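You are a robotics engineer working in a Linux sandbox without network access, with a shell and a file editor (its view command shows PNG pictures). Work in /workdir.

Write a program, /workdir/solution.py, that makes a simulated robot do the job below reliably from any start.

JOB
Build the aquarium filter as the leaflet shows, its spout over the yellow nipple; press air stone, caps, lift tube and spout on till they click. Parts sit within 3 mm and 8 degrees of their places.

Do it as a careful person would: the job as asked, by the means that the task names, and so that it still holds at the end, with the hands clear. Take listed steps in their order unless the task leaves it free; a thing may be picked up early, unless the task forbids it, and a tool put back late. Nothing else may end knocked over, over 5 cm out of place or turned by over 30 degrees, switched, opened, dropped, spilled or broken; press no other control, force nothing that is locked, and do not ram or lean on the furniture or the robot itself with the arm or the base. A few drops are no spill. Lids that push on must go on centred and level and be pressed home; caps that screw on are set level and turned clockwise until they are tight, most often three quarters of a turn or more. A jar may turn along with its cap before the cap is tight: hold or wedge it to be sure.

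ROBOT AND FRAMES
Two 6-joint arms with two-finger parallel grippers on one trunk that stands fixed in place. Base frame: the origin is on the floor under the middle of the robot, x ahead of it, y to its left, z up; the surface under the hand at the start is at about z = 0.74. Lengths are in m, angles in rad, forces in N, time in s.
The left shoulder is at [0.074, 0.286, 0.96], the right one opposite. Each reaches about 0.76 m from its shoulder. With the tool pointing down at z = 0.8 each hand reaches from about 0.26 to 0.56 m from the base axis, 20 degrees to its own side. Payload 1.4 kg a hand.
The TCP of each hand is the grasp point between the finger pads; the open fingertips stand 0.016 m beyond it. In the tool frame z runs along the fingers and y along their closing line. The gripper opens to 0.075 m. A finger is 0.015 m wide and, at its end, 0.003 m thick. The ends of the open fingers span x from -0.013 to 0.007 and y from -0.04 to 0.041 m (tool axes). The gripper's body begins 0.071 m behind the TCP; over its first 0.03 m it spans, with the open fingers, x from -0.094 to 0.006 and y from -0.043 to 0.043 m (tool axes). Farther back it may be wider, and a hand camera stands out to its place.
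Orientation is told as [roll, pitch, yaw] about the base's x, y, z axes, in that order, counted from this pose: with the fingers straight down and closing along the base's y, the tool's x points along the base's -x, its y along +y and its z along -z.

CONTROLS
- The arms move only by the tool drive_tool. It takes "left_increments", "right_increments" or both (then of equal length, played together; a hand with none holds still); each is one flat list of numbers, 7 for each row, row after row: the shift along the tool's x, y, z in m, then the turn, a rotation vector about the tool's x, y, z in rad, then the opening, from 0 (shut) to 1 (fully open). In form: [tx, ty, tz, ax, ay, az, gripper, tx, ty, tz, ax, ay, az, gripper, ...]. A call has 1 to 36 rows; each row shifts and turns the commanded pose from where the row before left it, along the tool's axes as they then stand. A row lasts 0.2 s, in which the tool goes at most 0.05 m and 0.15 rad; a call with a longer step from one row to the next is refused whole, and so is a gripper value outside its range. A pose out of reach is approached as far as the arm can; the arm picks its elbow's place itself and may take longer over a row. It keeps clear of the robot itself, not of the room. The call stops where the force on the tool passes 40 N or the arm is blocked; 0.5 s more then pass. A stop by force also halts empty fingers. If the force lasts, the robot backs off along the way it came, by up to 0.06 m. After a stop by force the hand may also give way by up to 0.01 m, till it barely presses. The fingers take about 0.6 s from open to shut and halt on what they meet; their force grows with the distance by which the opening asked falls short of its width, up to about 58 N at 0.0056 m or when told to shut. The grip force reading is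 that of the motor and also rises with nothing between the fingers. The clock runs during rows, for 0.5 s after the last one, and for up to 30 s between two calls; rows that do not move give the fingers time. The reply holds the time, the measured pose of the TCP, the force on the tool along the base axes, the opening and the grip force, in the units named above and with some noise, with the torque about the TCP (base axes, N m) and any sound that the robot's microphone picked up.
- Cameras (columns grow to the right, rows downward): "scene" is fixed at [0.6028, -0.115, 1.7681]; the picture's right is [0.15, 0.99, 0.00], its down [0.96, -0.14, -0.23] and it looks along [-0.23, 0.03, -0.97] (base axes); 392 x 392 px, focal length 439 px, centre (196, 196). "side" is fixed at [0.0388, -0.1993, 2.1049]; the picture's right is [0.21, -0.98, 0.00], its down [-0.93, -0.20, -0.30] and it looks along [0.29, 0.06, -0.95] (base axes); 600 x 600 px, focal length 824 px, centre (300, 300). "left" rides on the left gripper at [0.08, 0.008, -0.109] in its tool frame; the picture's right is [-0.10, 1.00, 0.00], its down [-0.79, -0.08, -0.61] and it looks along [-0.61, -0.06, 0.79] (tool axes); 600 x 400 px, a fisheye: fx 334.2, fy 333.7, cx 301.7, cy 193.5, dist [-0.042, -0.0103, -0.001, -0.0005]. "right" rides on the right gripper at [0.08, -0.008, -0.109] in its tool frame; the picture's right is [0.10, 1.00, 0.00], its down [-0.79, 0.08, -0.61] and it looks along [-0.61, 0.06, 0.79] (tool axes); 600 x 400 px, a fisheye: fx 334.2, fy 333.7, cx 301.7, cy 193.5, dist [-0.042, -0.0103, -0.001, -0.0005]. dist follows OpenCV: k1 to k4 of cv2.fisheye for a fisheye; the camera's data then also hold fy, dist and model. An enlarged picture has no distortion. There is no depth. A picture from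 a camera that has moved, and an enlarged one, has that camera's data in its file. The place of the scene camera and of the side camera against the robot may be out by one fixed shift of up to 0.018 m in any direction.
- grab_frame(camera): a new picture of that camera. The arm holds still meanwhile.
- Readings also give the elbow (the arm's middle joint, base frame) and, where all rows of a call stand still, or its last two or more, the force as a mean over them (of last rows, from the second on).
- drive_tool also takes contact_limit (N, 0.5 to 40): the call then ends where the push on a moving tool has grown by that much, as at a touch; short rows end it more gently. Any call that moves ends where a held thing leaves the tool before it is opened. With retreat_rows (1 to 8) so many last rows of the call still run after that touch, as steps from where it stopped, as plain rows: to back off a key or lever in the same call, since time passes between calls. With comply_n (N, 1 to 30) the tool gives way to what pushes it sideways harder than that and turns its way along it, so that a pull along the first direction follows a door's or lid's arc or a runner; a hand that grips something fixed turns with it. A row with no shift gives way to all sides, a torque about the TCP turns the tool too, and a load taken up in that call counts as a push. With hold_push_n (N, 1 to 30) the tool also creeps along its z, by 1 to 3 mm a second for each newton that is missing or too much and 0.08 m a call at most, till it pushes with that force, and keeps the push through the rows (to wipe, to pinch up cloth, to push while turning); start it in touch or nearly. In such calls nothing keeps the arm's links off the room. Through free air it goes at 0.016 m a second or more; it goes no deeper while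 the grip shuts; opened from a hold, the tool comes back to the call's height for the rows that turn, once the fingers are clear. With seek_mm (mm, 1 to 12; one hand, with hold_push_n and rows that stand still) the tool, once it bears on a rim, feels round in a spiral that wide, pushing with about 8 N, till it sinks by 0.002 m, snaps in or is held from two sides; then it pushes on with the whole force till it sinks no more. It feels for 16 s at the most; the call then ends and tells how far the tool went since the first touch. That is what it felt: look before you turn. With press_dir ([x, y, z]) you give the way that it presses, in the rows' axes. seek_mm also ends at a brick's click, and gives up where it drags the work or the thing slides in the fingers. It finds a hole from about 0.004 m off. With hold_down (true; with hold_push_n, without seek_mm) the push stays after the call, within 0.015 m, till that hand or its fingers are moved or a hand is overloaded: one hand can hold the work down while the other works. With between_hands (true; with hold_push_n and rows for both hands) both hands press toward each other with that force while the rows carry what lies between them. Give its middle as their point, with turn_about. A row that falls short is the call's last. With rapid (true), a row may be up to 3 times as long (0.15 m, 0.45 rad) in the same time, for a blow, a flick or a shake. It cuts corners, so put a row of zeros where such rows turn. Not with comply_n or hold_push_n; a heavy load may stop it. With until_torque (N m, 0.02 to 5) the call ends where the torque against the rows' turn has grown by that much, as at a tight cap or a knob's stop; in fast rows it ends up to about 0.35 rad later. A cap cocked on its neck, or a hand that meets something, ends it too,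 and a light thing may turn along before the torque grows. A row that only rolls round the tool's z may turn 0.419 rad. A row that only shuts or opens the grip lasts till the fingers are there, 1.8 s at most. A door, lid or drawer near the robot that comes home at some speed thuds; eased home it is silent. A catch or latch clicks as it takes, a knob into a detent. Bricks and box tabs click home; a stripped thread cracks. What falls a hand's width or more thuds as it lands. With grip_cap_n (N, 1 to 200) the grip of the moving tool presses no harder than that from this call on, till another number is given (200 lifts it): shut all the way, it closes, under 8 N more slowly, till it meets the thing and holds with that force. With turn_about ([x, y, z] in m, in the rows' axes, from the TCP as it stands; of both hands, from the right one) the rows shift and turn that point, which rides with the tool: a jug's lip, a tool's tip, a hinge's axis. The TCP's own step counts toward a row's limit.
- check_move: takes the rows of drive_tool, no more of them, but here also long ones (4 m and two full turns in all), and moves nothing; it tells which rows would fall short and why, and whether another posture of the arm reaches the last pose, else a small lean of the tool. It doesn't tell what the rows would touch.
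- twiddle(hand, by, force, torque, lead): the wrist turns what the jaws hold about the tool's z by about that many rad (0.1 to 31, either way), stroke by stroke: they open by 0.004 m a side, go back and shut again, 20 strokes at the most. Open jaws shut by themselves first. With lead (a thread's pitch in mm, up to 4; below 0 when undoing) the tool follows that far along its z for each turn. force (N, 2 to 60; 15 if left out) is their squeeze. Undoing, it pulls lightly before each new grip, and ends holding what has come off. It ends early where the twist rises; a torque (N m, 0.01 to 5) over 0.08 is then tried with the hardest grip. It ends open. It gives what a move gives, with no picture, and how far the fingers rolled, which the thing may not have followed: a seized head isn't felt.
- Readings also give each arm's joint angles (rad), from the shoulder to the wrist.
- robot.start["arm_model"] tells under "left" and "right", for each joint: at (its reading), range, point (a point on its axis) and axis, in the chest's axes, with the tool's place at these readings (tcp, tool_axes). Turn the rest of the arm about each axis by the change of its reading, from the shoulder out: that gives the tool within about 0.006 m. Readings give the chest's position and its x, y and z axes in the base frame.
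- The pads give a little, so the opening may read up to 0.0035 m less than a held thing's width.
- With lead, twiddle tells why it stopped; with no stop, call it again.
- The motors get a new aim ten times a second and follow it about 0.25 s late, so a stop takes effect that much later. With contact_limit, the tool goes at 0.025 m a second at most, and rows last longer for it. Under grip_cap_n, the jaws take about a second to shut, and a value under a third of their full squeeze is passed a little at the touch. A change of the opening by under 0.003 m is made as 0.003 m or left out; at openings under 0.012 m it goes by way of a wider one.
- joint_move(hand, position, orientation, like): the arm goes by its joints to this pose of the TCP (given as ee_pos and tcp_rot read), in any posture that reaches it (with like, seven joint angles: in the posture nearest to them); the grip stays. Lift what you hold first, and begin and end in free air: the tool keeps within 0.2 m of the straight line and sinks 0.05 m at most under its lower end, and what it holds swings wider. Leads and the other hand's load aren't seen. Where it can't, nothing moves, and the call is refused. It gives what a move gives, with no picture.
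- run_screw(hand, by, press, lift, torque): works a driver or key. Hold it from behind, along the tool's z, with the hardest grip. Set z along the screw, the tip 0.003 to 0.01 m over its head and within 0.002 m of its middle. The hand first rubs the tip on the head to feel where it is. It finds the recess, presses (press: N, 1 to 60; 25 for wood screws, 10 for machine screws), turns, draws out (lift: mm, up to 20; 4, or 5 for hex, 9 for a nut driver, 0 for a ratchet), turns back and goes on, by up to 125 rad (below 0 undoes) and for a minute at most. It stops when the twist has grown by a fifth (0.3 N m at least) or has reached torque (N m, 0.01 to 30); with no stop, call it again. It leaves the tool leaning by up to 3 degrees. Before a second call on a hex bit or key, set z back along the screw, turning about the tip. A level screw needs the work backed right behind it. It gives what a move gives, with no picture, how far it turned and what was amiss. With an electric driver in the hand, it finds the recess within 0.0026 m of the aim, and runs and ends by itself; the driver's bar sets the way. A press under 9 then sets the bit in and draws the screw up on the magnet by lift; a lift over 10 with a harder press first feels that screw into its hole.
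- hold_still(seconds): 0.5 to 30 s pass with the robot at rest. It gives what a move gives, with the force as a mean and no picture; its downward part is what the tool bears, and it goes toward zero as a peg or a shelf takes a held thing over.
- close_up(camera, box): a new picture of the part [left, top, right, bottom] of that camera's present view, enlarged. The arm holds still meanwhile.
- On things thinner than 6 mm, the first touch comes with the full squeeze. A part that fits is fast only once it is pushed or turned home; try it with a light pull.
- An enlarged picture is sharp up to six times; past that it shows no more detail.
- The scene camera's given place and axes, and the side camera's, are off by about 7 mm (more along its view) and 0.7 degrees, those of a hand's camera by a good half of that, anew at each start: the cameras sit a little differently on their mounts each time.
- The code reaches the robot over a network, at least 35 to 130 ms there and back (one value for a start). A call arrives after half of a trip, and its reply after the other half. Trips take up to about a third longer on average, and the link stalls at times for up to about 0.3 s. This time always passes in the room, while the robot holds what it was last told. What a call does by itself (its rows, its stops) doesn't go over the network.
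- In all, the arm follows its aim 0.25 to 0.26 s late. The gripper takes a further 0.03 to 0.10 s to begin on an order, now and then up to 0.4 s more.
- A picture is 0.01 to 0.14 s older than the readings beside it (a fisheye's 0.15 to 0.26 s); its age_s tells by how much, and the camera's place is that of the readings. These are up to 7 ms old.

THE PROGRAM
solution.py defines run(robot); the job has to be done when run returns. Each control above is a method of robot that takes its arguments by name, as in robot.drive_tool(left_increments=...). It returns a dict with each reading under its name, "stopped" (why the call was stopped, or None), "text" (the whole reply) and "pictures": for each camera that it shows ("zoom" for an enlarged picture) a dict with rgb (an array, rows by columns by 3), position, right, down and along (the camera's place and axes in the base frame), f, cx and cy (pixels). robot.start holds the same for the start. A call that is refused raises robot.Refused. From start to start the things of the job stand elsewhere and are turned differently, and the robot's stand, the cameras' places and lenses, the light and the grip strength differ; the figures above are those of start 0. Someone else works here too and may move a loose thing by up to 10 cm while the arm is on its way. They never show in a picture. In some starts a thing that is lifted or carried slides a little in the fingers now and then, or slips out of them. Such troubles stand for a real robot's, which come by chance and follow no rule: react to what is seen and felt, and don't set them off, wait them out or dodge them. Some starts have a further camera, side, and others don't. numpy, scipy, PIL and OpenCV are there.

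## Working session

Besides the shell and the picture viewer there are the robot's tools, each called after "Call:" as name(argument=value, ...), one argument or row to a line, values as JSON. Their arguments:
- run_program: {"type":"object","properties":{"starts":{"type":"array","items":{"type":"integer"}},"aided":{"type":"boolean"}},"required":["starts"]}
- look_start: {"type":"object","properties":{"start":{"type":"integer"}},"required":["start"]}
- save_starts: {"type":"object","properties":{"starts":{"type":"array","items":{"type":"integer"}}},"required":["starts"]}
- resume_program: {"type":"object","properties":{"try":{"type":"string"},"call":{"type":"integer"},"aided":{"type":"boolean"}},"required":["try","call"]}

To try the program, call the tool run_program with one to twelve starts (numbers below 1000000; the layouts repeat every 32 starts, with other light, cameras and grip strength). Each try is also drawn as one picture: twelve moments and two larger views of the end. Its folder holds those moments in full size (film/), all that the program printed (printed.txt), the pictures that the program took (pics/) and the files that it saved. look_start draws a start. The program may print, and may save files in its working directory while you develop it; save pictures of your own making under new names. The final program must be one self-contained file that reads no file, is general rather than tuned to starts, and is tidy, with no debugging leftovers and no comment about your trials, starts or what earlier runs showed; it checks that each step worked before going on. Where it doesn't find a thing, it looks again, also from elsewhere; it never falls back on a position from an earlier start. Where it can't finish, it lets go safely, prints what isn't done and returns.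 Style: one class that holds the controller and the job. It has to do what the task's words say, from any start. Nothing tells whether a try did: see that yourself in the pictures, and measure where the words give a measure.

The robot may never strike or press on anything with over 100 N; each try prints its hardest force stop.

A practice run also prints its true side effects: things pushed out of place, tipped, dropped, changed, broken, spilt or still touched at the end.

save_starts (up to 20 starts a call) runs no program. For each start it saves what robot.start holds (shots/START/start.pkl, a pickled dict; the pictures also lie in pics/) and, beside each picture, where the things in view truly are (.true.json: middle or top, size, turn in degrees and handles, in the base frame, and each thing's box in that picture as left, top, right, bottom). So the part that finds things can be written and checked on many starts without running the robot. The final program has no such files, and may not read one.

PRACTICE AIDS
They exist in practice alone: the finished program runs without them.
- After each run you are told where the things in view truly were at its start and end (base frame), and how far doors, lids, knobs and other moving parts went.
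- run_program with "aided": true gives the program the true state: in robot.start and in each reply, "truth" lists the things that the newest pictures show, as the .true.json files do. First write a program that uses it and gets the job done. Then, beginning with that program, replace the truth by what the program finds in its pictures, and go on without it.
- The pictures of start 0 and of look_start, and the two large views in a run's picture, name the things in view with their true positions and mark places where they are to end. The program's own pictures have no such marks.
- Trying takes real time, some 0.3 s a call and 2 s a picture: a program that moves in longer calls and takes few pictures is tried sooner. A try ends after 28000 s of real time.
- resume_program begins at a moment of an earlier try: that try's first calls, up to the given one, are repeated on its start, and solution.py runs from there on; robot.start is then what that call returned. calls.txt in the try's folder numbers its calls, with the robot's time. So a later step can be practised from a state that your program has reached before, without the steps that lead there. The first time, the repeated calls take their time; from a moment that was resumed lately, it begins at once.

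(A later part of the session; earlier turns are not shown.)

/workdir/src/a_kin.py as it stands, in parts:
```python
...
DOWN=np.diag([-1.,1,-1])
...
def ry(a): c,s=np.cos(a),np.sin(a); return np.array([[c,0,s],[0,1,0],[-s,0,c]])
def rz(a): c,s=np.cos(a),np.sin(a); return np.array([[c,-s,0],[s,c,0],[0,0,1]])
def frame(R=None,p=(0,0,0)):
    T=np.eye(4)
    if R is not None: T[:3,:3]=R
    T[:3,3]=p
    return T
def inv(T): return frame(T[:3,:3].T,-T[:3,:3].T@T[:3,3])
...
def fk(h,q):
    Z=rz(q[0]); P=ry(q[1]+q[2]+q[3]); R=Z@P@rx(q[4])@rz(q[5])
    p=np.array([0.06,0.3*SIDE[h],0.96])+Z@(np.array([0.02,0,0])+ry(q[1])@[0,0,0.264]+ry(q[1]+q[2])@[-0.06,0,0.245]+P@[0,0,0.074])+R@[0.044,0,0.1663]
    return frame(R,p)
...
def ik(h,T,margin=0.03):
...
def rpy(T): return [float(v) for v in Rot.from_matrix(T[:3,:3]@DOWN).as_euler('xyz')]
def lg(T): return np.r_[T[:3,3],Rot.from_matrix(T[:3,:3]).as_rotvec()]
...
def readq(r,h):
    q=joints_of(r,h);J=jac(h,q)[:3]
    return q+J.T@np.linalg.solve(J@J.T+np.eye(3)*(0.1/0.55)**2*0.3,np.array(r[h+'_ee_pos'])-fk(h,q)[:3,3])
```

```bash
cd /workdir; cat dev/geo.py; cat dev/geo2.py; cat dev/campose.py
```

```text
exec(open('/workdir/src/a_kin.py').read())
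from types import SimpleNamespace as NS
from scipy.ndimage import gaussian_filter1d
np.set_printoptions(precision=4,suppress=True,linewidth=190)
def piece(prof,colour,T=None,core=(0,0)):
    return NS(prof=np.array(prof,float)*1e-3,colour=colour,T=np.eye(4) if T is None else T,core=np.array(core)*1e-3)
def ringp(r,h,c,hole=9): return [(hole,0),(r-c,0),(r,c),(r,h-c),(r-c,h),(hole,h)]
POST=[(0,0),(8,0),(8,112),(5,117),(0,117)]
SH={
'cup':[piece([(9,0),(28,0),(28,36),(25,36),(25,4),(9,4)],'green')],
'ring':[piece(ringp(23,25,2),'cream')],
'lid':[piece([(9,0),(24,0),(24,6),(28,6),(28,13),(27,14),(9,14)],'green')],
'black':[piece(ringp(28,35,2),'black')],
'blue':[piece(ringp(28,25,2),'blue')],
'cap':[piece([(8.3,0),(13.5,0),(13.5,13),(11,17),(0,17),(0,13),(8.3,13)],'black')],
'stone':[piece([(2.5,0),(6.5,0),(6.5,12),(2.5,12)],'white'),piece([(0,12),(7,12),(7,27),(5,29),(0,29)],'sky')],
'tube':[piece([(11.5,0),(17,0),(17,12),(11.5,12)],'green'),piece([(11.5,12),(13,12),(13,145),(11.5,145)],'clear')],
'spout':[piece([(13.3,0),(16.5,0),(16.5,34),(11,42),(0,42),(0,14),(13.3,14)],'green'),piece([(7.5,10),(10,10),(10,35.5),(7.5,35.5)],'green',frame(rx(np.pi/2),(0,0,0.023)))],
'base':[piece([(0,0),(25,0),(25,20),(23,22),(0,22)],'black',None,(70,15)),
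        piece(POST,'grey',frame(None,(0.055,0,0.022))),piece(POST,'grey',frame(None,(-0.055,0,0.022))),
        piece([(0,22),(11,22),(11,33),(9.5,35),(2.3,35),(2.3,45),(1.3,46),(0,46)],'black'),
        piece([(0,22),(7,22),(7,26),(2.8,26),(2.8,38),(1.8,39),(0,39)],'yellow',frame(None,(0,-0.028,0)))]}
NAMES={'green media cup':'cup','ceramic filter ring':'ring','green cup lid':'lid','coarse black sponge':'black','fine blue sponge':'blue','black end cap':'cap','blue air stone':'stone','clear lift tube':'tube','green outlet spout':'spout','weighted filter base':'base'}
def app(T,P): return P@T[:3,:3].T+T[:3,3]
def twist(x): return frame(Rot.from_rotvec(x[3:]).as_matrix(),x[:3])
def mkview(p):
    R=np.c_[p['right'],p['down'],p['along']];U,_,V=np.linalg.svd(R)
    return NS(rgb=p['rgb'].astype(np.float32),T=frame(U@V,p['position']),f=np.array([p['f'],p.get('fy',p['f'])]),c=np.array([p['cx'],p['cy']])-0.5,dist=p.get('dist'))
def proj(v,P):
    if v.dist is None: return P[...,:2]/np.maximum(P[...,2:],1e-3)*v.f+v.c
    r=np.hypot(P[...,0],P[...,1])+1e-12;t=np.arctan2(r,P[...,2]);t=np.minimum(t,1.5);t2=t*t;k=v.dist
    d=t*(1+t2*(k[0]+t2*(k[1]+t2*(k[2]+t2*k[3]))))
    return P[...,:2]*(d/r)[...,None]*v.f+v.c
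def blocked(pc,P,c):
    """segments P->c (piece frame) hit the piece"""
    D=c-P
    if pc.core.any():
        hi=np.r_[pc.core+pc.prof[:,0].max()*0.85,pc.prof[:,1].max()-0.001];lo=np.r_[-hi[:2],0]
        a=(lo-P)/D;b=(hi-P)/D
        return np.maximum(np.minimum(a,b).max(1),0)<np.maximum(a,b).min(1)
    A=pc.prof;B=np.roll(A,-1,0);dr,dz=(B-A).T;dz=np.where(abs(dz)<1e-6,1e-6,dz)
    Dz=np.where(abs(D[:,2:])<1e-7,1e-7,D[:,2:])
    t0=(A[:,1]-P[:,2:])/Dz;t1=dz/Dz
    x0=P[:,:1]+t0*D[:,:1];y0=P[:,1:2]+t0*D[:,1:2];x1=t1*D[:,:1];y1=t1*D[:,1:2]
    a=x1*x1+y1*y1-dr*dr+1e-18;b=x0*x1+y0*y1-A[:,0]*dr;cc=x0*x0+y0*y0-A[:,0]**2
    disc=b*b-a*cc;root=np.sqrt(np.maximum(disc,0));hit=False
    for s in((-b-root)/a,(-b+root)/a):
        t=t0+s*t1;hit=hit|((disc>0)&(s>=0)&(s<=1)&(t>0)&(t<1))
    return hit.any(1)
def contour(shape,cam,step):
    """rows: P(3) T(3) N(3) sil piece vi frac u(2)"""
    out=[]
    for k,pc in enumerate(shape):
        c=app(inv(pc.T),cam);A=pc.prof;B=np.roll(A,-1,0);E=B-A;n=np.c_[E[:,1],-E[:,0]]/np.linalg.norm(E,axis=1)[:,None]
        rows=[]
        def add(o,u,r,z,T,nn,sil,i,fr):
            m=len(z)
            if m: rows.append(np.c_[o+r[:,None]*u,z,T,nn[0]*u,np.full(m,nn[1]),sil,np.full(m,k),np.full(m,i),fr,u])
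        for i,(r,z) in enumerate(A):
            if r>0:
                m=int(np.clip(2*np.pi*r/step,8,120));ph=(np.arange(m)+.5)*2*np.pi/m;u=np.c_[np.cos(ph),np.sin(ph)];o=np.sign(u)*pc.core
                if pc.core.any():
                    for ax in(0,1):
                        s=np.linspace(-1,1,int(np.clip(2*pc.core[1-ax]/step,2,60)))
                        for sg in(1,-1):
                            uu=np.zeros((len(s),2));uu[:,ax]=sg;oo=uu*pc.core;oo[:,1-ax]=s*pc.core[1-ax];u=np.r_[u,uu];o=np.r_[o,oo]
                rad=((c[:2]-o)*u).sum(1)-r
                f0=n[i-1,0]*rad+n[i-1,1]*(c[2]-z)>0;f1=n[i,0]*rad+n[i,1]*(c[2]-z)>0
                convex=E[i-1,0]*E[i,1]-E[i-1,1]*E[i,0]>0
                keep=(f0|f1) if convex else (f0&f1)
                u=u[keep];m=len(u);nn=n[i-1]+n[i]
                add(o[keep],u,np.full(m,r),np.full(m,z),np.c_[-u[:,1],u[:,0],np.zeros(m)],nn/np.linalg.norm(nn),(f0!=f1)[keep],i,np.zeros(m))
            if n[i,0]>0.1 and not pc.core.any():
                co=(r-n[i,1]/n[i,0]*(c[2]-z))/np.hypot(c[0],c[1])
                m=int(min(np.linalg.norm(E[i])/step+0.6,50))
                if abs(co)<1 and m:
                    fr=(np.arange(m)+.5)/m
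                    for sg in(1,-1):
                        ph=np.arctan2(c[1],c[0])+sg*np.arccos(co);u=np.tile([np.cos(ph),np.sin(ph)],(m,1))
                        add(0,u,r+fr*E[i,0],z+fr*E[i,1],np.c_[-n[i,1]*u,np.full(m,n[i,0])],n[i],np.ones(m),i,fr)
        X=np.concatenate(rows);X[:,:3]=app(pc.T,X[:,:3]);X[:,3:6]=X[:,3:6]@pc.T[:3,:3].T;X[:,6:9]=X[:,6:9]@pc.T[:3,:3].T;out.append(X)
    X=np.concatenate(out);P=X[:,:3]+2e-4*X[:,6:9];hid=np.zeros(len(X),bool)
    for k,pc in enumerate(shape):
        Ti=inv(pc.T);h=blocked(pc,app(Ti,P),app(Ti,cam))
        if pc.core.any(): h&=X[:,10]!=k
        hid|=h
    return X[~hid]
def lines(v,M,X):
    P=app(M,X[:,:3]);uv=proj(v,P);t=proj(v,P+1e-4*X[:,3:6]@M[:3,:3].T)-uv;o=proj(v,P+1e-4*X[:,6:9]@M[:3,:3].T)-uv
    n=np.c_[t[:,1],-t[:,0]];n/=np.linalg.norm(n,axis=1)[:,None]+1e-12;n*=np.where((n*o).sum(1)<0,-1,1)[:,None]
    return uv,n
def profiles(img,uv,n,L):
    d=np.arange(-L,L+1.);t=np.c_[n[:,1],-n[:,0]];acc=0
    for s in(-1.2,0,1.2):
        g=(uv[:,None]+d[None,:,None]*n[:,None]+s*t[:,None]).astype(np.float32)
        acc=acc+cv2.remap(img,g[...,0],g[...,1],cv2.INTER_LINEAR,borderMode=cv2.BORDER_REPLICATE)
    return d,acc/3
def peaks(v,uv,n,L,sig=1.0):
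    d,pr=profiles(v.rgb,uv,n,L+1)
    g=np.linalg.norm(gaussian_filter1d(pr,sig,axis=1,order=1,mode='nearest'),axis=2)
    a,b,c=g[:,:-2],g[:,1:-1],g[:,2:];pk=(b>a)&(b>=c)
    return d[1:-1]+np.where(pk,0.5*(a-c)/(a-2*b+c-1e-9),0),np.where(pk,b,0)
def draw(v,items,scale=1):
    im=cv2.resize(v.rgb[...,::-1].astype(np.uint8),None,fx=scale,fy=scale,interpolation=cv2.INTER_CUBIC)
    for kind,M in items:
        cam=inv(M)[:3,3];X=contour(SH[kind],cam,np.linalg.norm(cam)/v.f[0]*6/scale);uv,n=lines(v,M,X)
        for p,s in zip((uv+.5)*scale-.5,X[:,9]):
            if abs(p).max()<5000: cv2.circle(im,(int(round(p[0])),int(round(p[1]))),1,(0,0,255) if s else (0,255,255),-1)
    return im
def truth_pose(t,alt=0):
    kind=NAMES[t['name']];y=np.radians(t['yaw']);tl=np.radians(t['tilt'])
    R=rz(y)@[ry(tl),ry(-tl),rx(tl),rx(-tl)][alt]
    mid=np.array([0,-0.0095 if kind=='spout' else 0,t['size'][2]/2])
    T=frame(R,np.array(t['centre'])-R@mid)
    if t['tilt']==0: T[2,3]=0.74
    return kind,T
exec(open('/workdir/dev/dims3.py').read().split("if __name__=='__main__':\n  SH")[0])
from scipy.spatial import ConvexHull
D,_=pickle.load(open('/tmp/dims3.pkl','rb'))
D.update(cup_r=28,cup_h=35.5,cup_ri=25,base_a=95,base_b=40,base_r=25,base_h=21.5,base_px=60,base_ph=139,base_ph1=134.5,base_bh=33.5,base_nh=42.5,base_yh=25.5,base_yh1=37.5,lid_r=28,black_r=28,blue_r=28)
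SH.update(shapes(D))
def gripper(w,grow=0.):
    hulls=[]
    for s in(1,-1):
        for pts in([(6.5,16,2),(-5,16,2),(6.5,-12,8.5),(-30,-12,8.5)],[(6.5,-12,8.5),(-30,-12,8.5),(-55,-36,17),(6.5,-52,23),(6.5,-68,23),(-55,-68,23),(-55,-52,23)],[(-55,-36,17),(-92,-52,23),(-92,-68,23),(-55,-68,23),(-55,-52,23)]):
            hulls.append([(x,s*(w*500+y),z) for x,z,t in pts for y in(0,t)])
    hulls.append([(x,y,z) for x in(-94,7) for y in(-45,45) for z in(-62,-92)])
    hulls.append([(x,y,z) for x in(-73,-15) for y in(-29,29) for z in(-90,-200)])
    return [ConvexHull(np.array(h)*1e-3).equations-[0,0,0,grow] for h in hulls]
def hullblocked(E,P,c):
    a=P@E[:,:3].T+E[:,3];b=c@E[:,:3].T+E[:,3];t=a/(a-b+1e-15)
    return ~((a>0)&(b>0)).any(1)&(np.where((a>0)&(b<=0),t,0).max(1)<np.where((a<=0)&(b>0),t,1).min(1))
def scene_pts(v,things,tool,G,px=4):
    out=[];C=v.T[:3,3];h,w=v.rgb.shape[:2]
    for k,(kind,T) in enumerate(things):
        cam=app(inv(T),C);X=contour(SH[kind],cam,np.linalg.norm(cam)/v.f[0]*px);X[:,:3]=app(T,X[:,:3]);X[:,3:6]=X[:,3:6]@T[:3,:3].T;X[:,6:9]=X[:,6:9]@T[:3,:3].T
        out.append(np.c_[X,np.full(len(X),k)])
    X=np.concatenate(out);Pc=app(inv(v.T),X[:,:3]);uv=proj(v,Pc);X=X[(uv>4).all(1)&(uv<[w-5,h-5]).all(1)&(Pc[:,2]>.02)&(np.linalg.norm(uv-v.c,axis=1)<335)]
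    hid=np.zeros(len(X),bool)
    for k,(kind,T) in enumerate(things):
        for pc in SH[kind]:
            Ti=inv(T@pc.T);P=app(Ti,X[:,:3]);c=app(Ti,C);m=np.array([0,0,pc.prof[:,1].mean()]);d=P-c;d/=np.linalg.norm(d,axis=1)[:,None]
            near=(np.linalg.norm(np.cross(d,m-c),axis=1)<np.hypot(pc.prof[:,0].max()+pc.core.sum(),np.ptp(pc.prof[:,1])))&(X[:,-1]!=k)
            if near.any(): hid[near]|=blocked(pc,P[near],c)
    for E in G: hid|=hullblocked(E,app(inv(tool),X[:,:3]),app(inv(tool),C))
    return X[~hid]
exec(open('/workdir/dev/geo2.py').read())
import sys
s=sys.argv[1]
st,log=pickle.load(open(f'runs/005_start{s}/log.pkl','rb'))
things=[]
for t in {(t['name'],tuple(t['centre'])):t for t in st['truth']}.values():
    if t['name'] in NAMES and t['tilt']==0: k,Ts=tpose(t);things.append((k,Ts[0]))
G=gripper(.075,.004);out=[];ims=[]
for h,Tc,r,pic in log:
    v=mkview(pic);T0=v.T.copy();X0=inv(T0)@pose(r,h)
    b=cv2.GaussianBlur(v.rgb,(0,0),1.5);gx,gy=cv2.Sobel(b,-1,1,0)/8,cv2.Sobel(b,-1,0,1)/8
    gs=[np.pad(cv2.GaussianBlur(np.minimum(np.linalg.norm(gx*np.cos(a)+gy*np.sin(a),axis=2),20)-.7*np.minimum(np.linalg.norm(gx*np.sin(a)-gy*np.cos(a),axis=2),20),(0,0),1.5),60) for a in np.arange(8)*np.pi/8]
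    best=None
    for roll in np.arange(-.09,.1,.03):
        v.T=T0@frame(rz(roll));X=scene_pts(v,things,v.T@X0,G);X=X[X[:,9]>0]
        if len(X)<50: continue
        uv,n=lines(v,inv(v.T),X);o=np.round(np.arctan2(n[:,1],n[:,0])/(np.pi/8)).astype(int)%8
        sc=sum(gs[k][y+20:y+101,x+20:x+101] for (x,y),k in zip(np.round(uv).astype(int),o))/len(X);k=np.array(np.unravel_index(sc.argmax(),sc.shape))-40
        if best is None or sc.max()>best[0]: best=(sc.max(),v.T@twist([0,0,0,k[0]/334,-k[1]/334,0]))
    if best is None: continue
    v.T=best[1];tot=np.zeros(6);pr=np.array([.005]*3+[.03]*3)
    for sg in(6,6,4,4,4,3,3,2,2,2,1.5,1.5,1,1,1,1,1,1):
        X=scene_pts(v,things,v.T@X0,G,3);X=X[X[:,9]>0];uv,n=lines(v,inv(v.T),X);P=app(inv(v.T),X[:,:3])
        d,g=peaks(v,uv,n,int(2*sg+2),.8);w=(g*g/(g*g+100))**2*np.exp(-d*d/2/sg/sg);k=w.argmax(1);i=np.arange(len(k));d=d[i,k];w=w[i,k]
        J=np.array([((proj(v,P-e[:3]-np.cross(e[3:],P))-uv)*n).sum(1)/1e-5 for e in np.eye(6)*1e-5]).T
        H=J.T@(J*w[:,None])+np.diag(1/pr**2);x=np.linalg.solve(H,J.T@(w*d)-tot/pr**2);tot+=x;v.T=v.T@twist(x)
    rms=np.sqrt((w*d*d).sum()/w.sum());sd=np.sqrt(np.diag(np.linalg.inv(H)))*rms
    A=T0@X0;B=v.T@X0
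    print(h[0],len(X),'%.2f %.2f'%(w.mean(),rms),'sd',(sd[:3]*1e3).max().round(2),'dTCP',((B-A)[:3,3]*1e3).round(1),'rot',np.degrees(Rot.from_matrix(B[:3,:3]@A[:3,:3].T).as_rotvec()).round(2))
    out.append((h,Tc,r,T0,v.T.copy(),H/rms**2,w.mean()))
    ims.append(draw(v,[(k,inv(v.T)@T) for k,T in things]))
pickle.dump(out,open(f'/tmp/cam{s}.pkl','wb'));mont(ims[::9],f'/tmp/m{s}.png',3)
```

```bash
cd /workdir; cat dev/dims3.py; cat dev/errfit2.py; cat dev/mont.py
```

```text
exec(open('/workdir/dev/dims.py').read().split("if __name__")[0])
D=dict(cup_r=27.7,cup_h=36,cup_ri=25.2,cup_c=1,cup_f=4,cup_hole=9.5,
 ring_r=23,ring_h=25,ring_c=2,ring_hole=9.3,ring_hc=1.5,
 lid_r=28,lid_h=14,lid_c=1,lid_r0=24,lid_h0=6,lid_hole=9.3,
 black_r=28,black_h=35,black_c=2,blue_r=28,blue_h=25,blue_c=2,blue_hole=9,blue_hc=1.5,
 cap_r=13.2,cap_h=17,cap_h1=12.5,cap_r1=11,
 stone_r0=6.8,stone_h0=11,stone_r=7,stone_h=29,stone_c=2,stone_hole=2.1,stone_hc=1,
 tube_r0=17,tube_h0=12,tube_r=13,tube_h=145,tube_hole=11.2,tube_hc=1,tube_ri=11.5,
 spout_r=16.5,spout_h=42,spout_h1=34,spout_r1=11,spout_hole=13,spout_hc=1,spout_nz=25,spout_nr=10,spout_nl=35.5,spout_ni=7.5,
 base_a=95,base_b=40,base_r=25,base_h=20,base_c=1.5,base_px=55,base_pr=8,base_ph=137,base_ph1=133,base_pr1=5,base_br=11,base_bh=34,base_bc=1.5,base_nr=2,base_nh=44,base_yy=30,base_yr=7,base_yh=24,base_yr1=2.8,base_yh1=37)
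def shapes(d):
    d=NS(**d)
    def rp(r,h,c,hole,hc): return [(hole+hc,0),(r-c,0),(r,c),(r,h-c),(r-c,h),(hole+hc,h),(hole,h-hc),(hole,hc)]
    post=[(0,d.base_h),(d.base_pr,d.base_h),(d.base_pr,d.base_ph1),(d.base_pr1,d.base_ph),(0,d.base_ph)]
    return {
'cup':[piece([(d.cup_hole,0),(d.cup_r-d.cup_c,0),(d.cup_r,d.cup_c),(d.cup_r,d.cup_h),(d.cup_ri,d.cup_h),(d.cup_ri,d.cup_f),(d.cup_hole,d.cup_f)],'green')],
'ring':[piece(rp(d.ring_r,d.ring_h,d.ring_c,d.ring_hole,d.ring_hc),'cream')],
'lid':[piece([(d.lid_hole,0),(d.lid_r0,0),(d.lid_r0,d.lid_h0),(d.lid_r,d.lid_h0),(d.lid_r,d.lid_h-d.lid_c),(d.lid_r-d.lid_c,d.lid_h),(d.lid_hole,d.lid_h)],'green')],
'black':[piece(rp(d.black_r,d.black_h,d.black_c,d.blue_hole,d.blue_hc),'black')],
'blue':[piece(rp(d.blue_r,d.blue_h,d.blue_c,d.blue_hole,d.blue_hc),'blue')],
'cap':[piece([(8.3,0),(d.cap_r,0),(d.cap_r,d.cap_h1),(d.cap_r1,d.cap_h),(0,d.cap_h),(0,13),(8.3,13)],'black')],
'stone':[piece([(d.stone_hole+d.stone_hc,0),(d.stone_r0,0),(d.stone_r0,d.stone_h0),(d.stone_hole,d.stone_h0),(d.stone_hole,d.stone_hc)],'white'),piece([(0,d.stone_h0),(d.stone_r,d.stone_h0),(d.stone_r,d.stone_h-d.stone_c),(d.stone_r-d.stone_c,d.stone_h),(0,d.stone_h)],'sky')],
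'tube':[piece([(d.tube_hole+d.tube_hc,0),(d.tube_r0,0),(d.tube_r0,d.tube_h0),(d.tube_hole,d.tube_h0),(d.tube_hole,d.tube_hc)],'green'),piece([(d.tube_ri,d.tube_h0),(d.tube_r,d.tube_h0),(d.tube_r,d.tube_h),(d.tube_ri,d.tube_h)],'clear')],
'spout':[piece([(d.spout_hole+d.spout_hc,0),(d.spout_r,0),(d.spout_r,d.spout_h1),(d.spout_r1,d.spout_h),(0,d.spout_h),(0,14),(d.spout_hole,14),(d.spout_hole,d.spout_hc)],'green'),piece([(d.spout_ni,10),(d.spout_nr,10),(d.spout_nr,d.spout_nl),(d.spout_ni,d.spout_nl)],'green',frame(rx(-np.pi/2),(0,0,d.spout_nz*1e-3)))],
'base':[piece([(0,0),(d.base_r-d.base_c,0),(d.base_r,d.base_c),(d.base_r,d.base_h-d.base_c),(d.base_r-d.base_c,d.base_h),(0,d.base_h)],'black',None,(d.base_a-d.base_r,d.base_b-d.base_r)),
        piece(post,'grey',frame(None,(d.base_px*1e-3,0,0))),piece(post,'grey',frame(None,(-d.base_px*1e-3,0,0))),
        piece([(0,d.base_h),(d.base_br,d.base_h),(d.base_br,d.base_bh-d.base_bc),(d.base_br-d.base_bc,d.base_bh),(d.base_nr,d.base_bh),(d.base_nr,d.base_nh-.8),(d.base_nr-.8,d.base_nh),(0,d.base_nh)],'black'),
        piece([(0,d.base_h),(d.base_yr,d.base_h),(d.base_yr,d.base_yh),(d.base_yr1,d.base_yh),(d.base_yr1,d.base_yh1-1.2),(d.base_yr1-1.2,d.base_yh1),(0,d.base_yh1)],'yellow',frame(None,(0,-d.base_yy*1e-3,0)))]}
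def tpose(t):
    kind=NAMES[t['name']];y=np.radians(t['yaw']);tl=np.radians(t['tilt']);out=[]
    for R in ([np.eye(3)] if not tl else [rx(tl),rx(-tl),ry(tl),ry(-tl)] if kind!='spout' else [ry(a*tl)@rz(b) for a in(1,-1) for b in(.27,-.27)]+[rx(a*tl)@rz(b+c) for a in(1,-1) for b in(.27,-.27) for c in(1.57,-1.57)]):
        R=rz(y)@R;T=frame(R,np.array(t['centre'])-R@[0,0.0095 if kind=='spout' else 0,t['size'][2]/2])
        if not tl: T[2,3]=.74
        out.append(T)
    return kind,out
if __name__=='__main__':
  SH.update(shapes(D));obs=[]
  for run,s in((3,21),(3,3),(3,29),(6,16),(6,27),(6,23),(6,11)):
    Z=[(t,z) for t,z in pickle.load(open(f'runs/00{run}_start{s}/zooms.pkl','rb')) if t and t['name'] in NAMES];found=[]
    for t,z in Z:
        v=mkview(z);best=None
        g=np.linalg.norm(np.stack([cv2.Sobel(cv2.GaussianBlur(v.rgb,(0,0),2),-1,a,1-a) for a in(0,1)],-1),axis=(2,3));g=cv2.GaussianBlur(np.minimum(g,30),(0,0),2);gp=np.pad(g,700)
        kind,Ts=tpose(t)
        for T in Ts:
            M=inv(v.T)@T;X=contour(SH[kind],inv(M)[:3,3],0.002);uv=np.round(proj(v,app(M,X[:,:3]))).astype(int).clip(-450,1050)
            sc=sum(gp[y+500:y+901,x+500:x+901] for x,y in uv)/len(uv);k=np.unravel_index(sc.argmax(),sc.shape)
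            if best is None or sc.max()>best[0]: best=(sc.max(),T,proj(v,M[:3,3])+np.array(k[::-1])-200)
        found.append((kind,v,z,best[1],best[2]))
    from scipy.optimize import least_squares
    def res(x): return np.concatenate([(proj(v,(inv(v.T@twist(x))@T)[:3,3])-uv)/v.f[0]*2000 for _,v,_,T,uv in found]+[x/.05])
    x0=np.r_[np.median(res(np.zeros(6))[:-6].reshape(-1,2),0)/2000*.9,0,0,0,0]
    x=least_squares(res,least_squares(res,x0,loss='cauchy',f_scale=6,x_scale=.01).x,loss='cauchy',x_scale=.01).x;e=np.linalg.norm(res(x)[:-6].reshape(-1,2),axis=1);print(s,x,(e<2.5).sum(),len(e))
    for (kind,v,z,T,uv),ee in zip(found,e):
        if ee>5: continue
        v.T=v.T@twist(x);a=.1 if T[2,2]<.9 else .0005;pr=np.array([.0003,.0003,.0001 if a<.1 else .0005,a,a,max(a,.01)])
        T1,q=fit(v,kind,T,pr,(6,4,3,2))
        if q>.2: obs.append(NS(s=s,kind=kind,v=v,T=T1,T0=T,pr=pr,tot=np.r_[T1[:3,3]-T[:3,3],0,0,0]))
  for kind in SH:
    keys=[k for k in D if k.startswith(kind)];O=[o for o in obs if o.kind==kind];nk=len(keys);D0=dict(D)
    for s in(5,4,3,3,2,2,2,1.5,1.5,1.2,1.2,1,1):
        H=np.zeros((nk+6*len(O),)*2);b=np.zeros(len(H));H[:nk,:nk]=np.eye(nk)*4;b[:nk]=[4*(D0[k]-D[k]) for k in keys]
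        alts=[shapes({**D,k:D[k]+.01})[kind] for k in keys]
        for j,o in enumerate(O):
            v=o.v;T=o.T;M=inv(v.T)@T;cam=inv(M)[:3,3];X=contour(SH[kind],cam,np.linalg.norm(cam)/v.f[0]*4);uv,n=lines(v,M,X)
            d,g=peaks(v,uv,n,int(2*s+2),1.0);w=(g*g/(g*g+16))**2*np.exp(-d*d/2/s/s);k=w.argmax(1);i=np.arange(len(k));d=d[i,k];w=w[i,k]*((uv>5)&(uv<595)).all(1)*.3
            def pts(sh):
                P=np.zeros((len(X),3))
                for k,pc in enumerate(sh):
                    m=X[:,10]==k;vi=X[m,11].astype(int);fr=X[m,12:13];rzz=pc.prof[vi]*(1-fr)+np.roll(pc.prof,-1,0)[vi]*fr;u=X[m,13:15]
                    P[m]=app(pc.T,np.c_[np.sign(u)*pc.core+u*rzz[:,:1],rzz[:,1]])
                return P
            P0=pts(SH[kind]);J=[((proj(v,app(M,X[:,:3]+pts(a)-P0))-uv)*n).sum(1)/.01 for a in alts]
            W=app(T,X[:,:3]);c=T[:3,3]
            for e in np.eye(6)*1e-5: J.append(((proj(v,app(inv(v.T),W+e[:3]+np.cross(e[3:],W-c)))-uv)*n).sum(1)/1e-5)
            J=np.array(J).T;ix=np.r_[:nk,nk+6*j:nk+6*j+6];H[np.ix_(ix,ix)]+=J.T@(J*w[:,None]);b[ix]+=J.T@(w*d);ix=ix[nk:];H[ix,ix]+=1/o.pr**2;b[ix]-=o.tot/o.pr**2
        x=np.linalg.solve(H,b)
        for k,dx in zip(keys,x): D[k]+=dx
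        for j,o in enumerate(O):
            y=x[nk+6*j:nk+6*j+6];o.tot+=y;c=o.T[:3,3].copy();o.T=frame(None,c)@twist(y)@frame(None,-c)@o.T
        SH.update(shapes(D))
    sd=np.sqrt(np.diag(np.linalg.inv(H)))
    print(kind,len(O),' '.join(f'{k.split("_")[1]}={D[k]:.2f}({e:.2f})' for k,e in zip(keys,sd)))
    if kind in('spout','tube','stone'):
        for o in O: print('   ',o.T[2].round(4))
  pickle.dump((D,{o.s:o.v.T for o in obs}),open('/tmp/dims3.pkl','wb'))
exec(open('/workdir/dev/errfit.py').read().split('for s in sys')[0])
from scipy.optimize import least_squares
N=dict(eye=6,off=6,bt=3,br=3,sag=4,lash=6,gsign=2,scale=6,h1=12,h2=12,tcp=3)
for s in sys.argv[1:]:
  L=pickle.load(open(f'/tmp/cam{s}.pkl','rb'))
  for hand in SIDE:
    rows=[]
    for h,Tc,r,T0,T1,H,w in L:
        if h!=hand or np.sqrt(np.diag(np.linalg.inv(H)))[:3].max()>.5e-3: continue
        q=joints_of(r,h);F=fk(h,q);X=inv(F)@T0
        JT=np.array([lg(inv(X)@twist(e)@X)/1e-5 for e in np.eye(6)*1e-5]).T
        rows.append(NS(q=q,X=X,T1=T1,g=grav(h,q),lag=ik(h,Tc)-q,JT=JT,W=np.linalg.cholesky(np.linalg.inv(np.linalg.inv(H)*4+JT@np.diag([.2e-3]*3+[.0005]*3)**2@JT.T)).T))
    print(s,hand,len(rows))
    for extra in([],['bt'],['bt','br'],['bt','sag'],['bt','lash'],['bt','sag','lash'],['bt','sag','lash','gsign'],['bt','sag','lash','br'],['bt','sag','lash','scale'],['bt','sag','lash','h2']):
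        keys=['eye','off']+extra
        def err(x):
            p={k:np.zeros(n) for k,n in N.items()};i=0
            for k in keys: p[k]=x[i:i+N[k]];i+=N[k]
            out=[]
            for r in rows:
                q=r.q+p['off']+np.r_[0,p['sag'],0]*r.g+p['lash']*np.sign(r.lag)+np.r_[0,0,0,p['gsign'],0]*np.tanh(r.g/.03)+p['scale']*r.q+p['h2'][:6]*np.sin(2*r.q)+p['h2'][6:]*np.cos(2*r.q)
                B=frame(None,[.06,.3*SIDE[hand],.96])
                out.append(lg(inv(B@twist(np.r_[p['bt'],p['br']])@inv(B)@fk(hand,q)@r.X@twist(p['eye']))@r.T1))
            return out,p
        f=lambda x:np.concatenate([r.W@e for r,e in zip(rows,err(x)[0])]+[x/.05])
        o=least_squares(f,np.zeros(sum(N[k] for k in keys)),method='lm',x_scale=.01,ftol=1e-4);E,p=err(o.x)
        e=np.array([np.linalg.solve(r.JT,e) for r,e in zip(rows,E)])
        print('  ',' '.join(extra).ljust(20),'chi %.2f'%np.sqrt(2*o.cost/(6*len(rows)-len(o.x))),(e.std(0)*1e3).round(2))
        if extra==['bt','sag','lash','gsign']: keep={k:(p[k]*1e3).round(1).tolist() for k in keys}
    print(keep)
import sys,cv2,numpy as np
def mont(files,out,cols=3,scale=1.0,label=True):
    ims=[]
    for f in files:
        im=cv2.imread(f) if isinstance(f,str) else f
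        if scale!=1: im=cv2.resize(im,None,fx=scale,fy=scale,interpolation=cv2.INTER_AREA if scale<1 else cv2.INTER_CUBIC)
        if label and isinstance(f,str): cv2.putText(im,f[-28:],(3,12),0,0.4,(0,255,255),1)
        ims.append(im)
    h=max(i.shape[0] for i in ims);w=max(i.shape[1] for i in ims)
    rows=(len(ims)+cols-1)//cols
    M=np.zeros((rows*h,cols*w,3),np.uint8)
    for k,i in enumerate(ims):
        M[k//cols*h:k//cols*h+i.shape[0],k%cols*w:k%cols*w+i.shape[1]]=i
    cv2.imwrite(out,M)
if __name__=='__main__':
    mont(sys.argv[4:],sys.argv[1],int(sys.argv[2]),float(sys.argv[3]))
```

View /workdir/start0/pics/000_side.png

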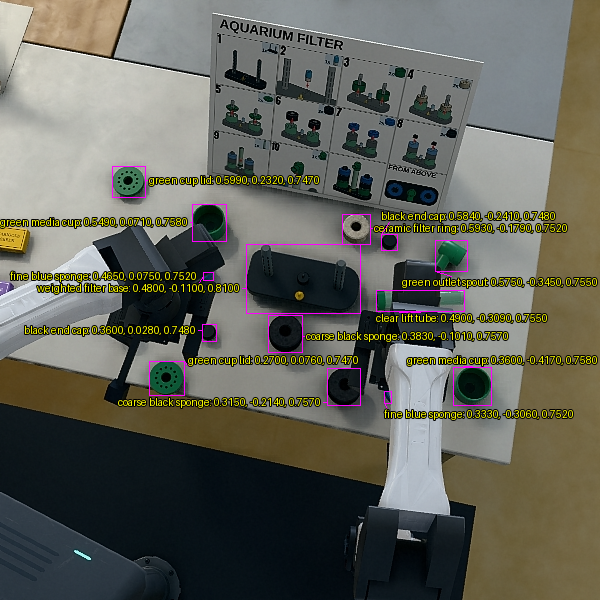

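View /workdir/start0/pics/000_left.png

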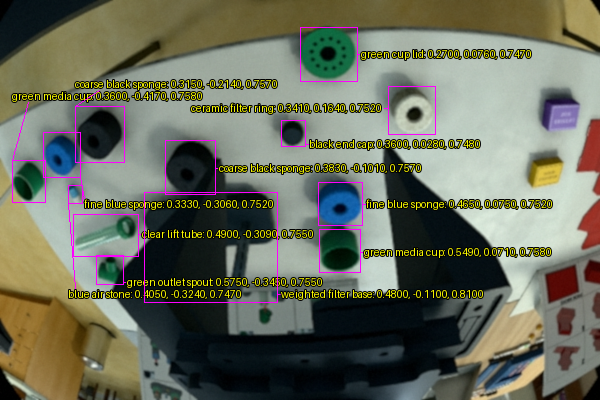

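```bash
cd /workdir; cat runs/007_start0/printed.txt | tail -20; cat runs/007_start0/log.txt | head -30; ls runs/007_start0
```

```text
Traceback (most recent call last):
  File "solution.py", line 64, in run
    go(qs,mode);errs+=[(fk(h,S['q'])-fk(h,qt))[:3,3]*1e3,(S['q']-qt)*1e3]
    ~~^^^^^^^^^
  File "solution.py", line 50, in go
    r=robot.drive_tool(left_increments=rows,**k);S['q']=readq(r,h);r.pop('truth',0);log.append((tag,S['c'],S['q'],r));return r
Refused: row 2 steps farther than a row can; nothing moved
plain [-2.3  2.4  4. ] [  4.2 -15.    8.2   6.1   1.3   2.5]
plain [ 2.8  0.4 -2.2] [  1.7  12.4 -10.8  -1.9  -1.2   0.9]
plain [-1.8  1.2 -0. ] [ 1.  -6.7 10.7 -2.3 -1.6  0.2]
plain [-3.1  1.1  2.4] [ -0.1 -12.1   9.5   5.7  -2.6   0.6]
plain [-0.2  4.1  1.8] [  8.6 -11.3  12.1  -6.7   2.7   8.4]
plain [ 0.   0.3 -4. ] [ 0.  14.7 -9.8  7.8 -1.8 -0.4]
plain [-0.2  1.8 -0.6] [ 3.6  5.3 -7.5  9.6  1.2  6.2]
ff [ 0.1  1.  -3.2] [ 1.6  6.9  0.6 -2.3 -0.4  2.9] [-0.7  0.2 -2.6] [ 0.7  5.1  0.7  0.7  1.6 -1.1] [-0.1  0.1 -0. ] [ 0.1  0.4 -0.6  1.2 -0.2 -1.2]
ff [-0.9  1.7  0.6] [ 1.5 -9.3 13.2 -7.9 -4.2  1.7] [-0.  -0.6  0.7] [-1.6 -3.9  4.2 -4.1 -1.5 -1.2] [1.  1.3 0.5] [ 3.6 -0.7 -0.3 -2.3  0.8 -1.3]
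ff [ 0.5 -0.2  1.3] [-0.6  0.1 -5.2  4.2 -2.3 -4.4] [0.3 0.1 1.1] [ 0.1 -0.  -4.3  4.3 -1.8 -4.5] [-0.  -0.6  1. ] [-1.7  0.  -4.   4.5 -1.9 -2.4]
ff [-1.6  0.8 -2. ] [ 0.1  3.5  0.5  5.5 -1.7  1.4] [-1.2  0.2 -1.8] [-0.2  2.6  1.7  2.1  0.4  1.4] [1.8 0.1 1.1] [ 0.8  3.2 -8.9  2.3 -1.2 -1.7]
ff [ 0.5  1.  -0.6] [ 1.9  1.8 -0.6 -1.2 -0.7  1.1] [-0.3 -0.7 -0.8] [-0.9  2.  -0.6  0.7  1.6 -0.9] [-0.2  0.9 -1. ] [ 0.4  2.2 -0.2  1.  -4.2 -1. ]
ff [-0.7  0.1 -3.6] [ 1.2  5.1  4.9 -4.3  4.3  1.1] [ 0.5 -2.1  0.6] [-4.2  3.9 -8.9  5.5 -0.6 -1.9] [-1.5 -0.7 -2.2] [-2.4  1.2  5.9 -1.9 -0.9 -1.9]
ff [-0.7  0.5 -0.1] [-1.5 -0.3  0.3  3.4 -7.5 -5.2] [-0.9  0.4 -0.4] [1.  0.1 0.5 3.4 2.  1.6] [-0.7 -0.3  0. ] [-0.2 -0.2 -0.3  2.8  1.8 -0.3]
calls.txt
film
film.png
log.txt
pics
printed.txt
solution.py
```

```bash
cd /workdir; cat > src/exp3.py <<'EOF'
def run(robot):
    np.set_printoptions(precision=1,suppress=True,linewidth=190)
    h='left';f=open('log.txt','w');log=[];S={}
    def jm(T):
        r=robot.joint_move(hand=h,position=[float(v) for v in T[:3,3]],orientation=rpy(T));S['c']=ik(h,T);S['q']=readq(r,h)
    def go(qs,tag,g=0,**k):
        rows=[]
        for q in qs: rows+=list(map(float,lg(inv(fk(h,S['c']))@fk(h,q))))+[g];S['c']=q
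        r=robot.drive_tool(left_increments=rows,**k);S['q']=readq(r,h);r.pop('truth',0);log.append((tag,S['c'],S['q'],r));return r
    def line(a,b,n): return [a+(b-a)*(i+1)/n for i in range(n)]
    rng=np.random.default_rng(0)
    T0=frame(ry(-.4)@DOWN,[.52,.2,.89]);jm(T0);q0=S['c'];go([q0],'shut')
    band=np.array([.004,.013,.011,.006,.007,.006])
    for mode in('dither','dither2','dither3'):
        for i in range(6):
            qt=ik(h,frame(None,rng.uniform(-.004,.004,3))@T0);errs=[]
            if mode=='dither': qs=[qt+band*[1,1,-1,1,1,1]*a*(-1)**k for k,a in enumerate(np.linspace(2.4,.6,9))]+[qt]
            if mode=='dither2': qs=[qt+band*[1,1,-1,1,1,1]*a*(-1)**k for k,a in enumerate(np.linspace(1.8,.6,6)) for _ in(0,1)]+[qt]
            if mode=='dither3': qs=[qt+band*[1,1,-1,-1,1,1]*a*(-1)**k for k,a in enumerate(np.linspace(2.0,.8,16))]+[qt]
            go(qs,mode);errs+=[(fk(h,S['q'])-fk(h,qt))[:3,3]*1e3,(S['q']-qt)*1e3]
            print(mode,*errs,file=f,flush=True)
    for tilt,x,y in((0.3,.47,.25),(0.7,.6,.33)):
        T=frame(rz(.0)@ry(-tilt)@DOWN,[x,y,.79]);jm(frame(None,[0,0,.06])@T);go(line(S['c'],ik(h,T),3),'a')
        for i in range(14):
            T=frame(None,[0,0,-.01])@T;r=go(line(S['c'],ik(h,T),2),'press')
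            print('cart',T[2,3].round(3),np.array(r[h+'_ee_pos'])*1e3,r[h+'_contact_force'],r[h+'_ft_torque'],(S['c']-S['q'])*1e3,r['stopped'],file=f,flush=True)
            if r['stopped'] or np.linalg.norm(r[h+'_contact_force'])>30: print(r['text'],file=f);break
        jm(frame(None,[0,0,.2])@T)
        T=frame(rz(.0)@ry(-tilt)@DOWN,[x,y,.76]);go(line(S['c'],ik(h,T),8),'a')
        for F in (5,15,25):
            r=robot.drive_tool(left_increments=[0]*7*5,hold_push_n=F,hold_down=True,press_dir=[float(v) for v in T[:3,:3].T@[0,0,-1]])
            print(F,r['text'],file=f,flush=True)
        jm(frame(None,[0,0,.1])@T)
    pickle.dump(log,open('log.pkl','wb'));f.close()
EOF
cat src/a_kin.py src/exp3.py > solution.py
```

```text
(no output)
```

Call:
run_program(
  starts=[0],
  aided=true,
)

```text
start 0: the program ran to its end; ended at 103 s after 54 calls; force stops 0; side effects: none; picture: runs/008_start0/film.png
truly, at the start (base frame, m): green media cup middle [0.549, 0.071, 0.758], turned -92.0 degrees; ceramic filter ring middle [0.341, 0.164, 0.752], turned 55.0 degrees; green cup lid middle [0.599, 0.232, 0.747], turned -97.0 degrees; coarse black sponge middle [0.383, -0.101, 0.757], turned -92.0 degrees; fine blue sponge middle [0.465, 0.075, 0.752], turned -55.0 degrees; green media cup middle [0.36, -0.417, 0.758], turned -64.0 degrees; ceramic filter ring middle [0.593, -0.179, 0.752], turned -88.0 degrees; green cup lid middle [0.27, 0.076, 0.747], turned -74.0 degrees; coarse black sponge middle [0.315, -0.214, 0.757], turned 158.0 degrees; fine blue sponge middle [0.333, -0.306, 0.752], turned -83.0 degrees; black end cap middle [0.36, 0.028, 0.748], turned -26.0 degrees; black end cap middle [0.584, -0.241, 0.748], turned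 -56.0 degrees; blue air stone middle [0.405, -0.324, 0.747], turned 0.0 degrees; clear lift tube middle [0.49, -0.309, 0.755], turned -75.0 degrees; green outlet spout middle [0.575, -0.345, 0.755], turned 158.0 degrees; weighted filter base middle [0.48, -0.11, 0.81], turned -90.0 degrees
truly, at the end (base frame, m): green media cup middle [0.549, 0.071, 0.758], turned -92.0 degrees; ceramic filter ring middle [0.341, 0.164, 0.752], turned 55.0 degrees; green cup lid middle [0.599, 0.232, 0.747], turned -97.0 degrees; coarse black sponge middle [0.383, -0.101, 0.757], turned -92.0 degrees; fine blue sponge middle [0.465, 0.075, 0.752], turned -55.0 degrees; green media cup middle [0.36, -0.417, 0.758], turned -64.0 degrees; ceramic filter ring middle [0.593, -0.179, 0.752], turned -88.0 degrees; green cup lid middle [0.27, 0.076, 0.747], turned -74.0 degrees; coarse black sponge middle [0.315, -0.214, 0.757], turned 158.0 degrees; fine blue sponge middle [0.333, -0.306, 0.752], turned -83.0 degrees; black end cap middle [0.36, 0.028, 0.748], turned -26.0 degrees; black end cap middle [0.584, -0.241, 0.748], turned -56.0 degrees; blue air stone middle [0.405, -0.324, 0.747], turned 0.0 degrees; clear lift tube middle [0.49, -0.309, 0.755], turned -75.0 degrees; green outlet spout middle [0.575, -0.345, 0.755], turned 158.0 degrees; marigold seed box middle [0.45, 0.405, 0.749], turned -86.0 degrees
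```

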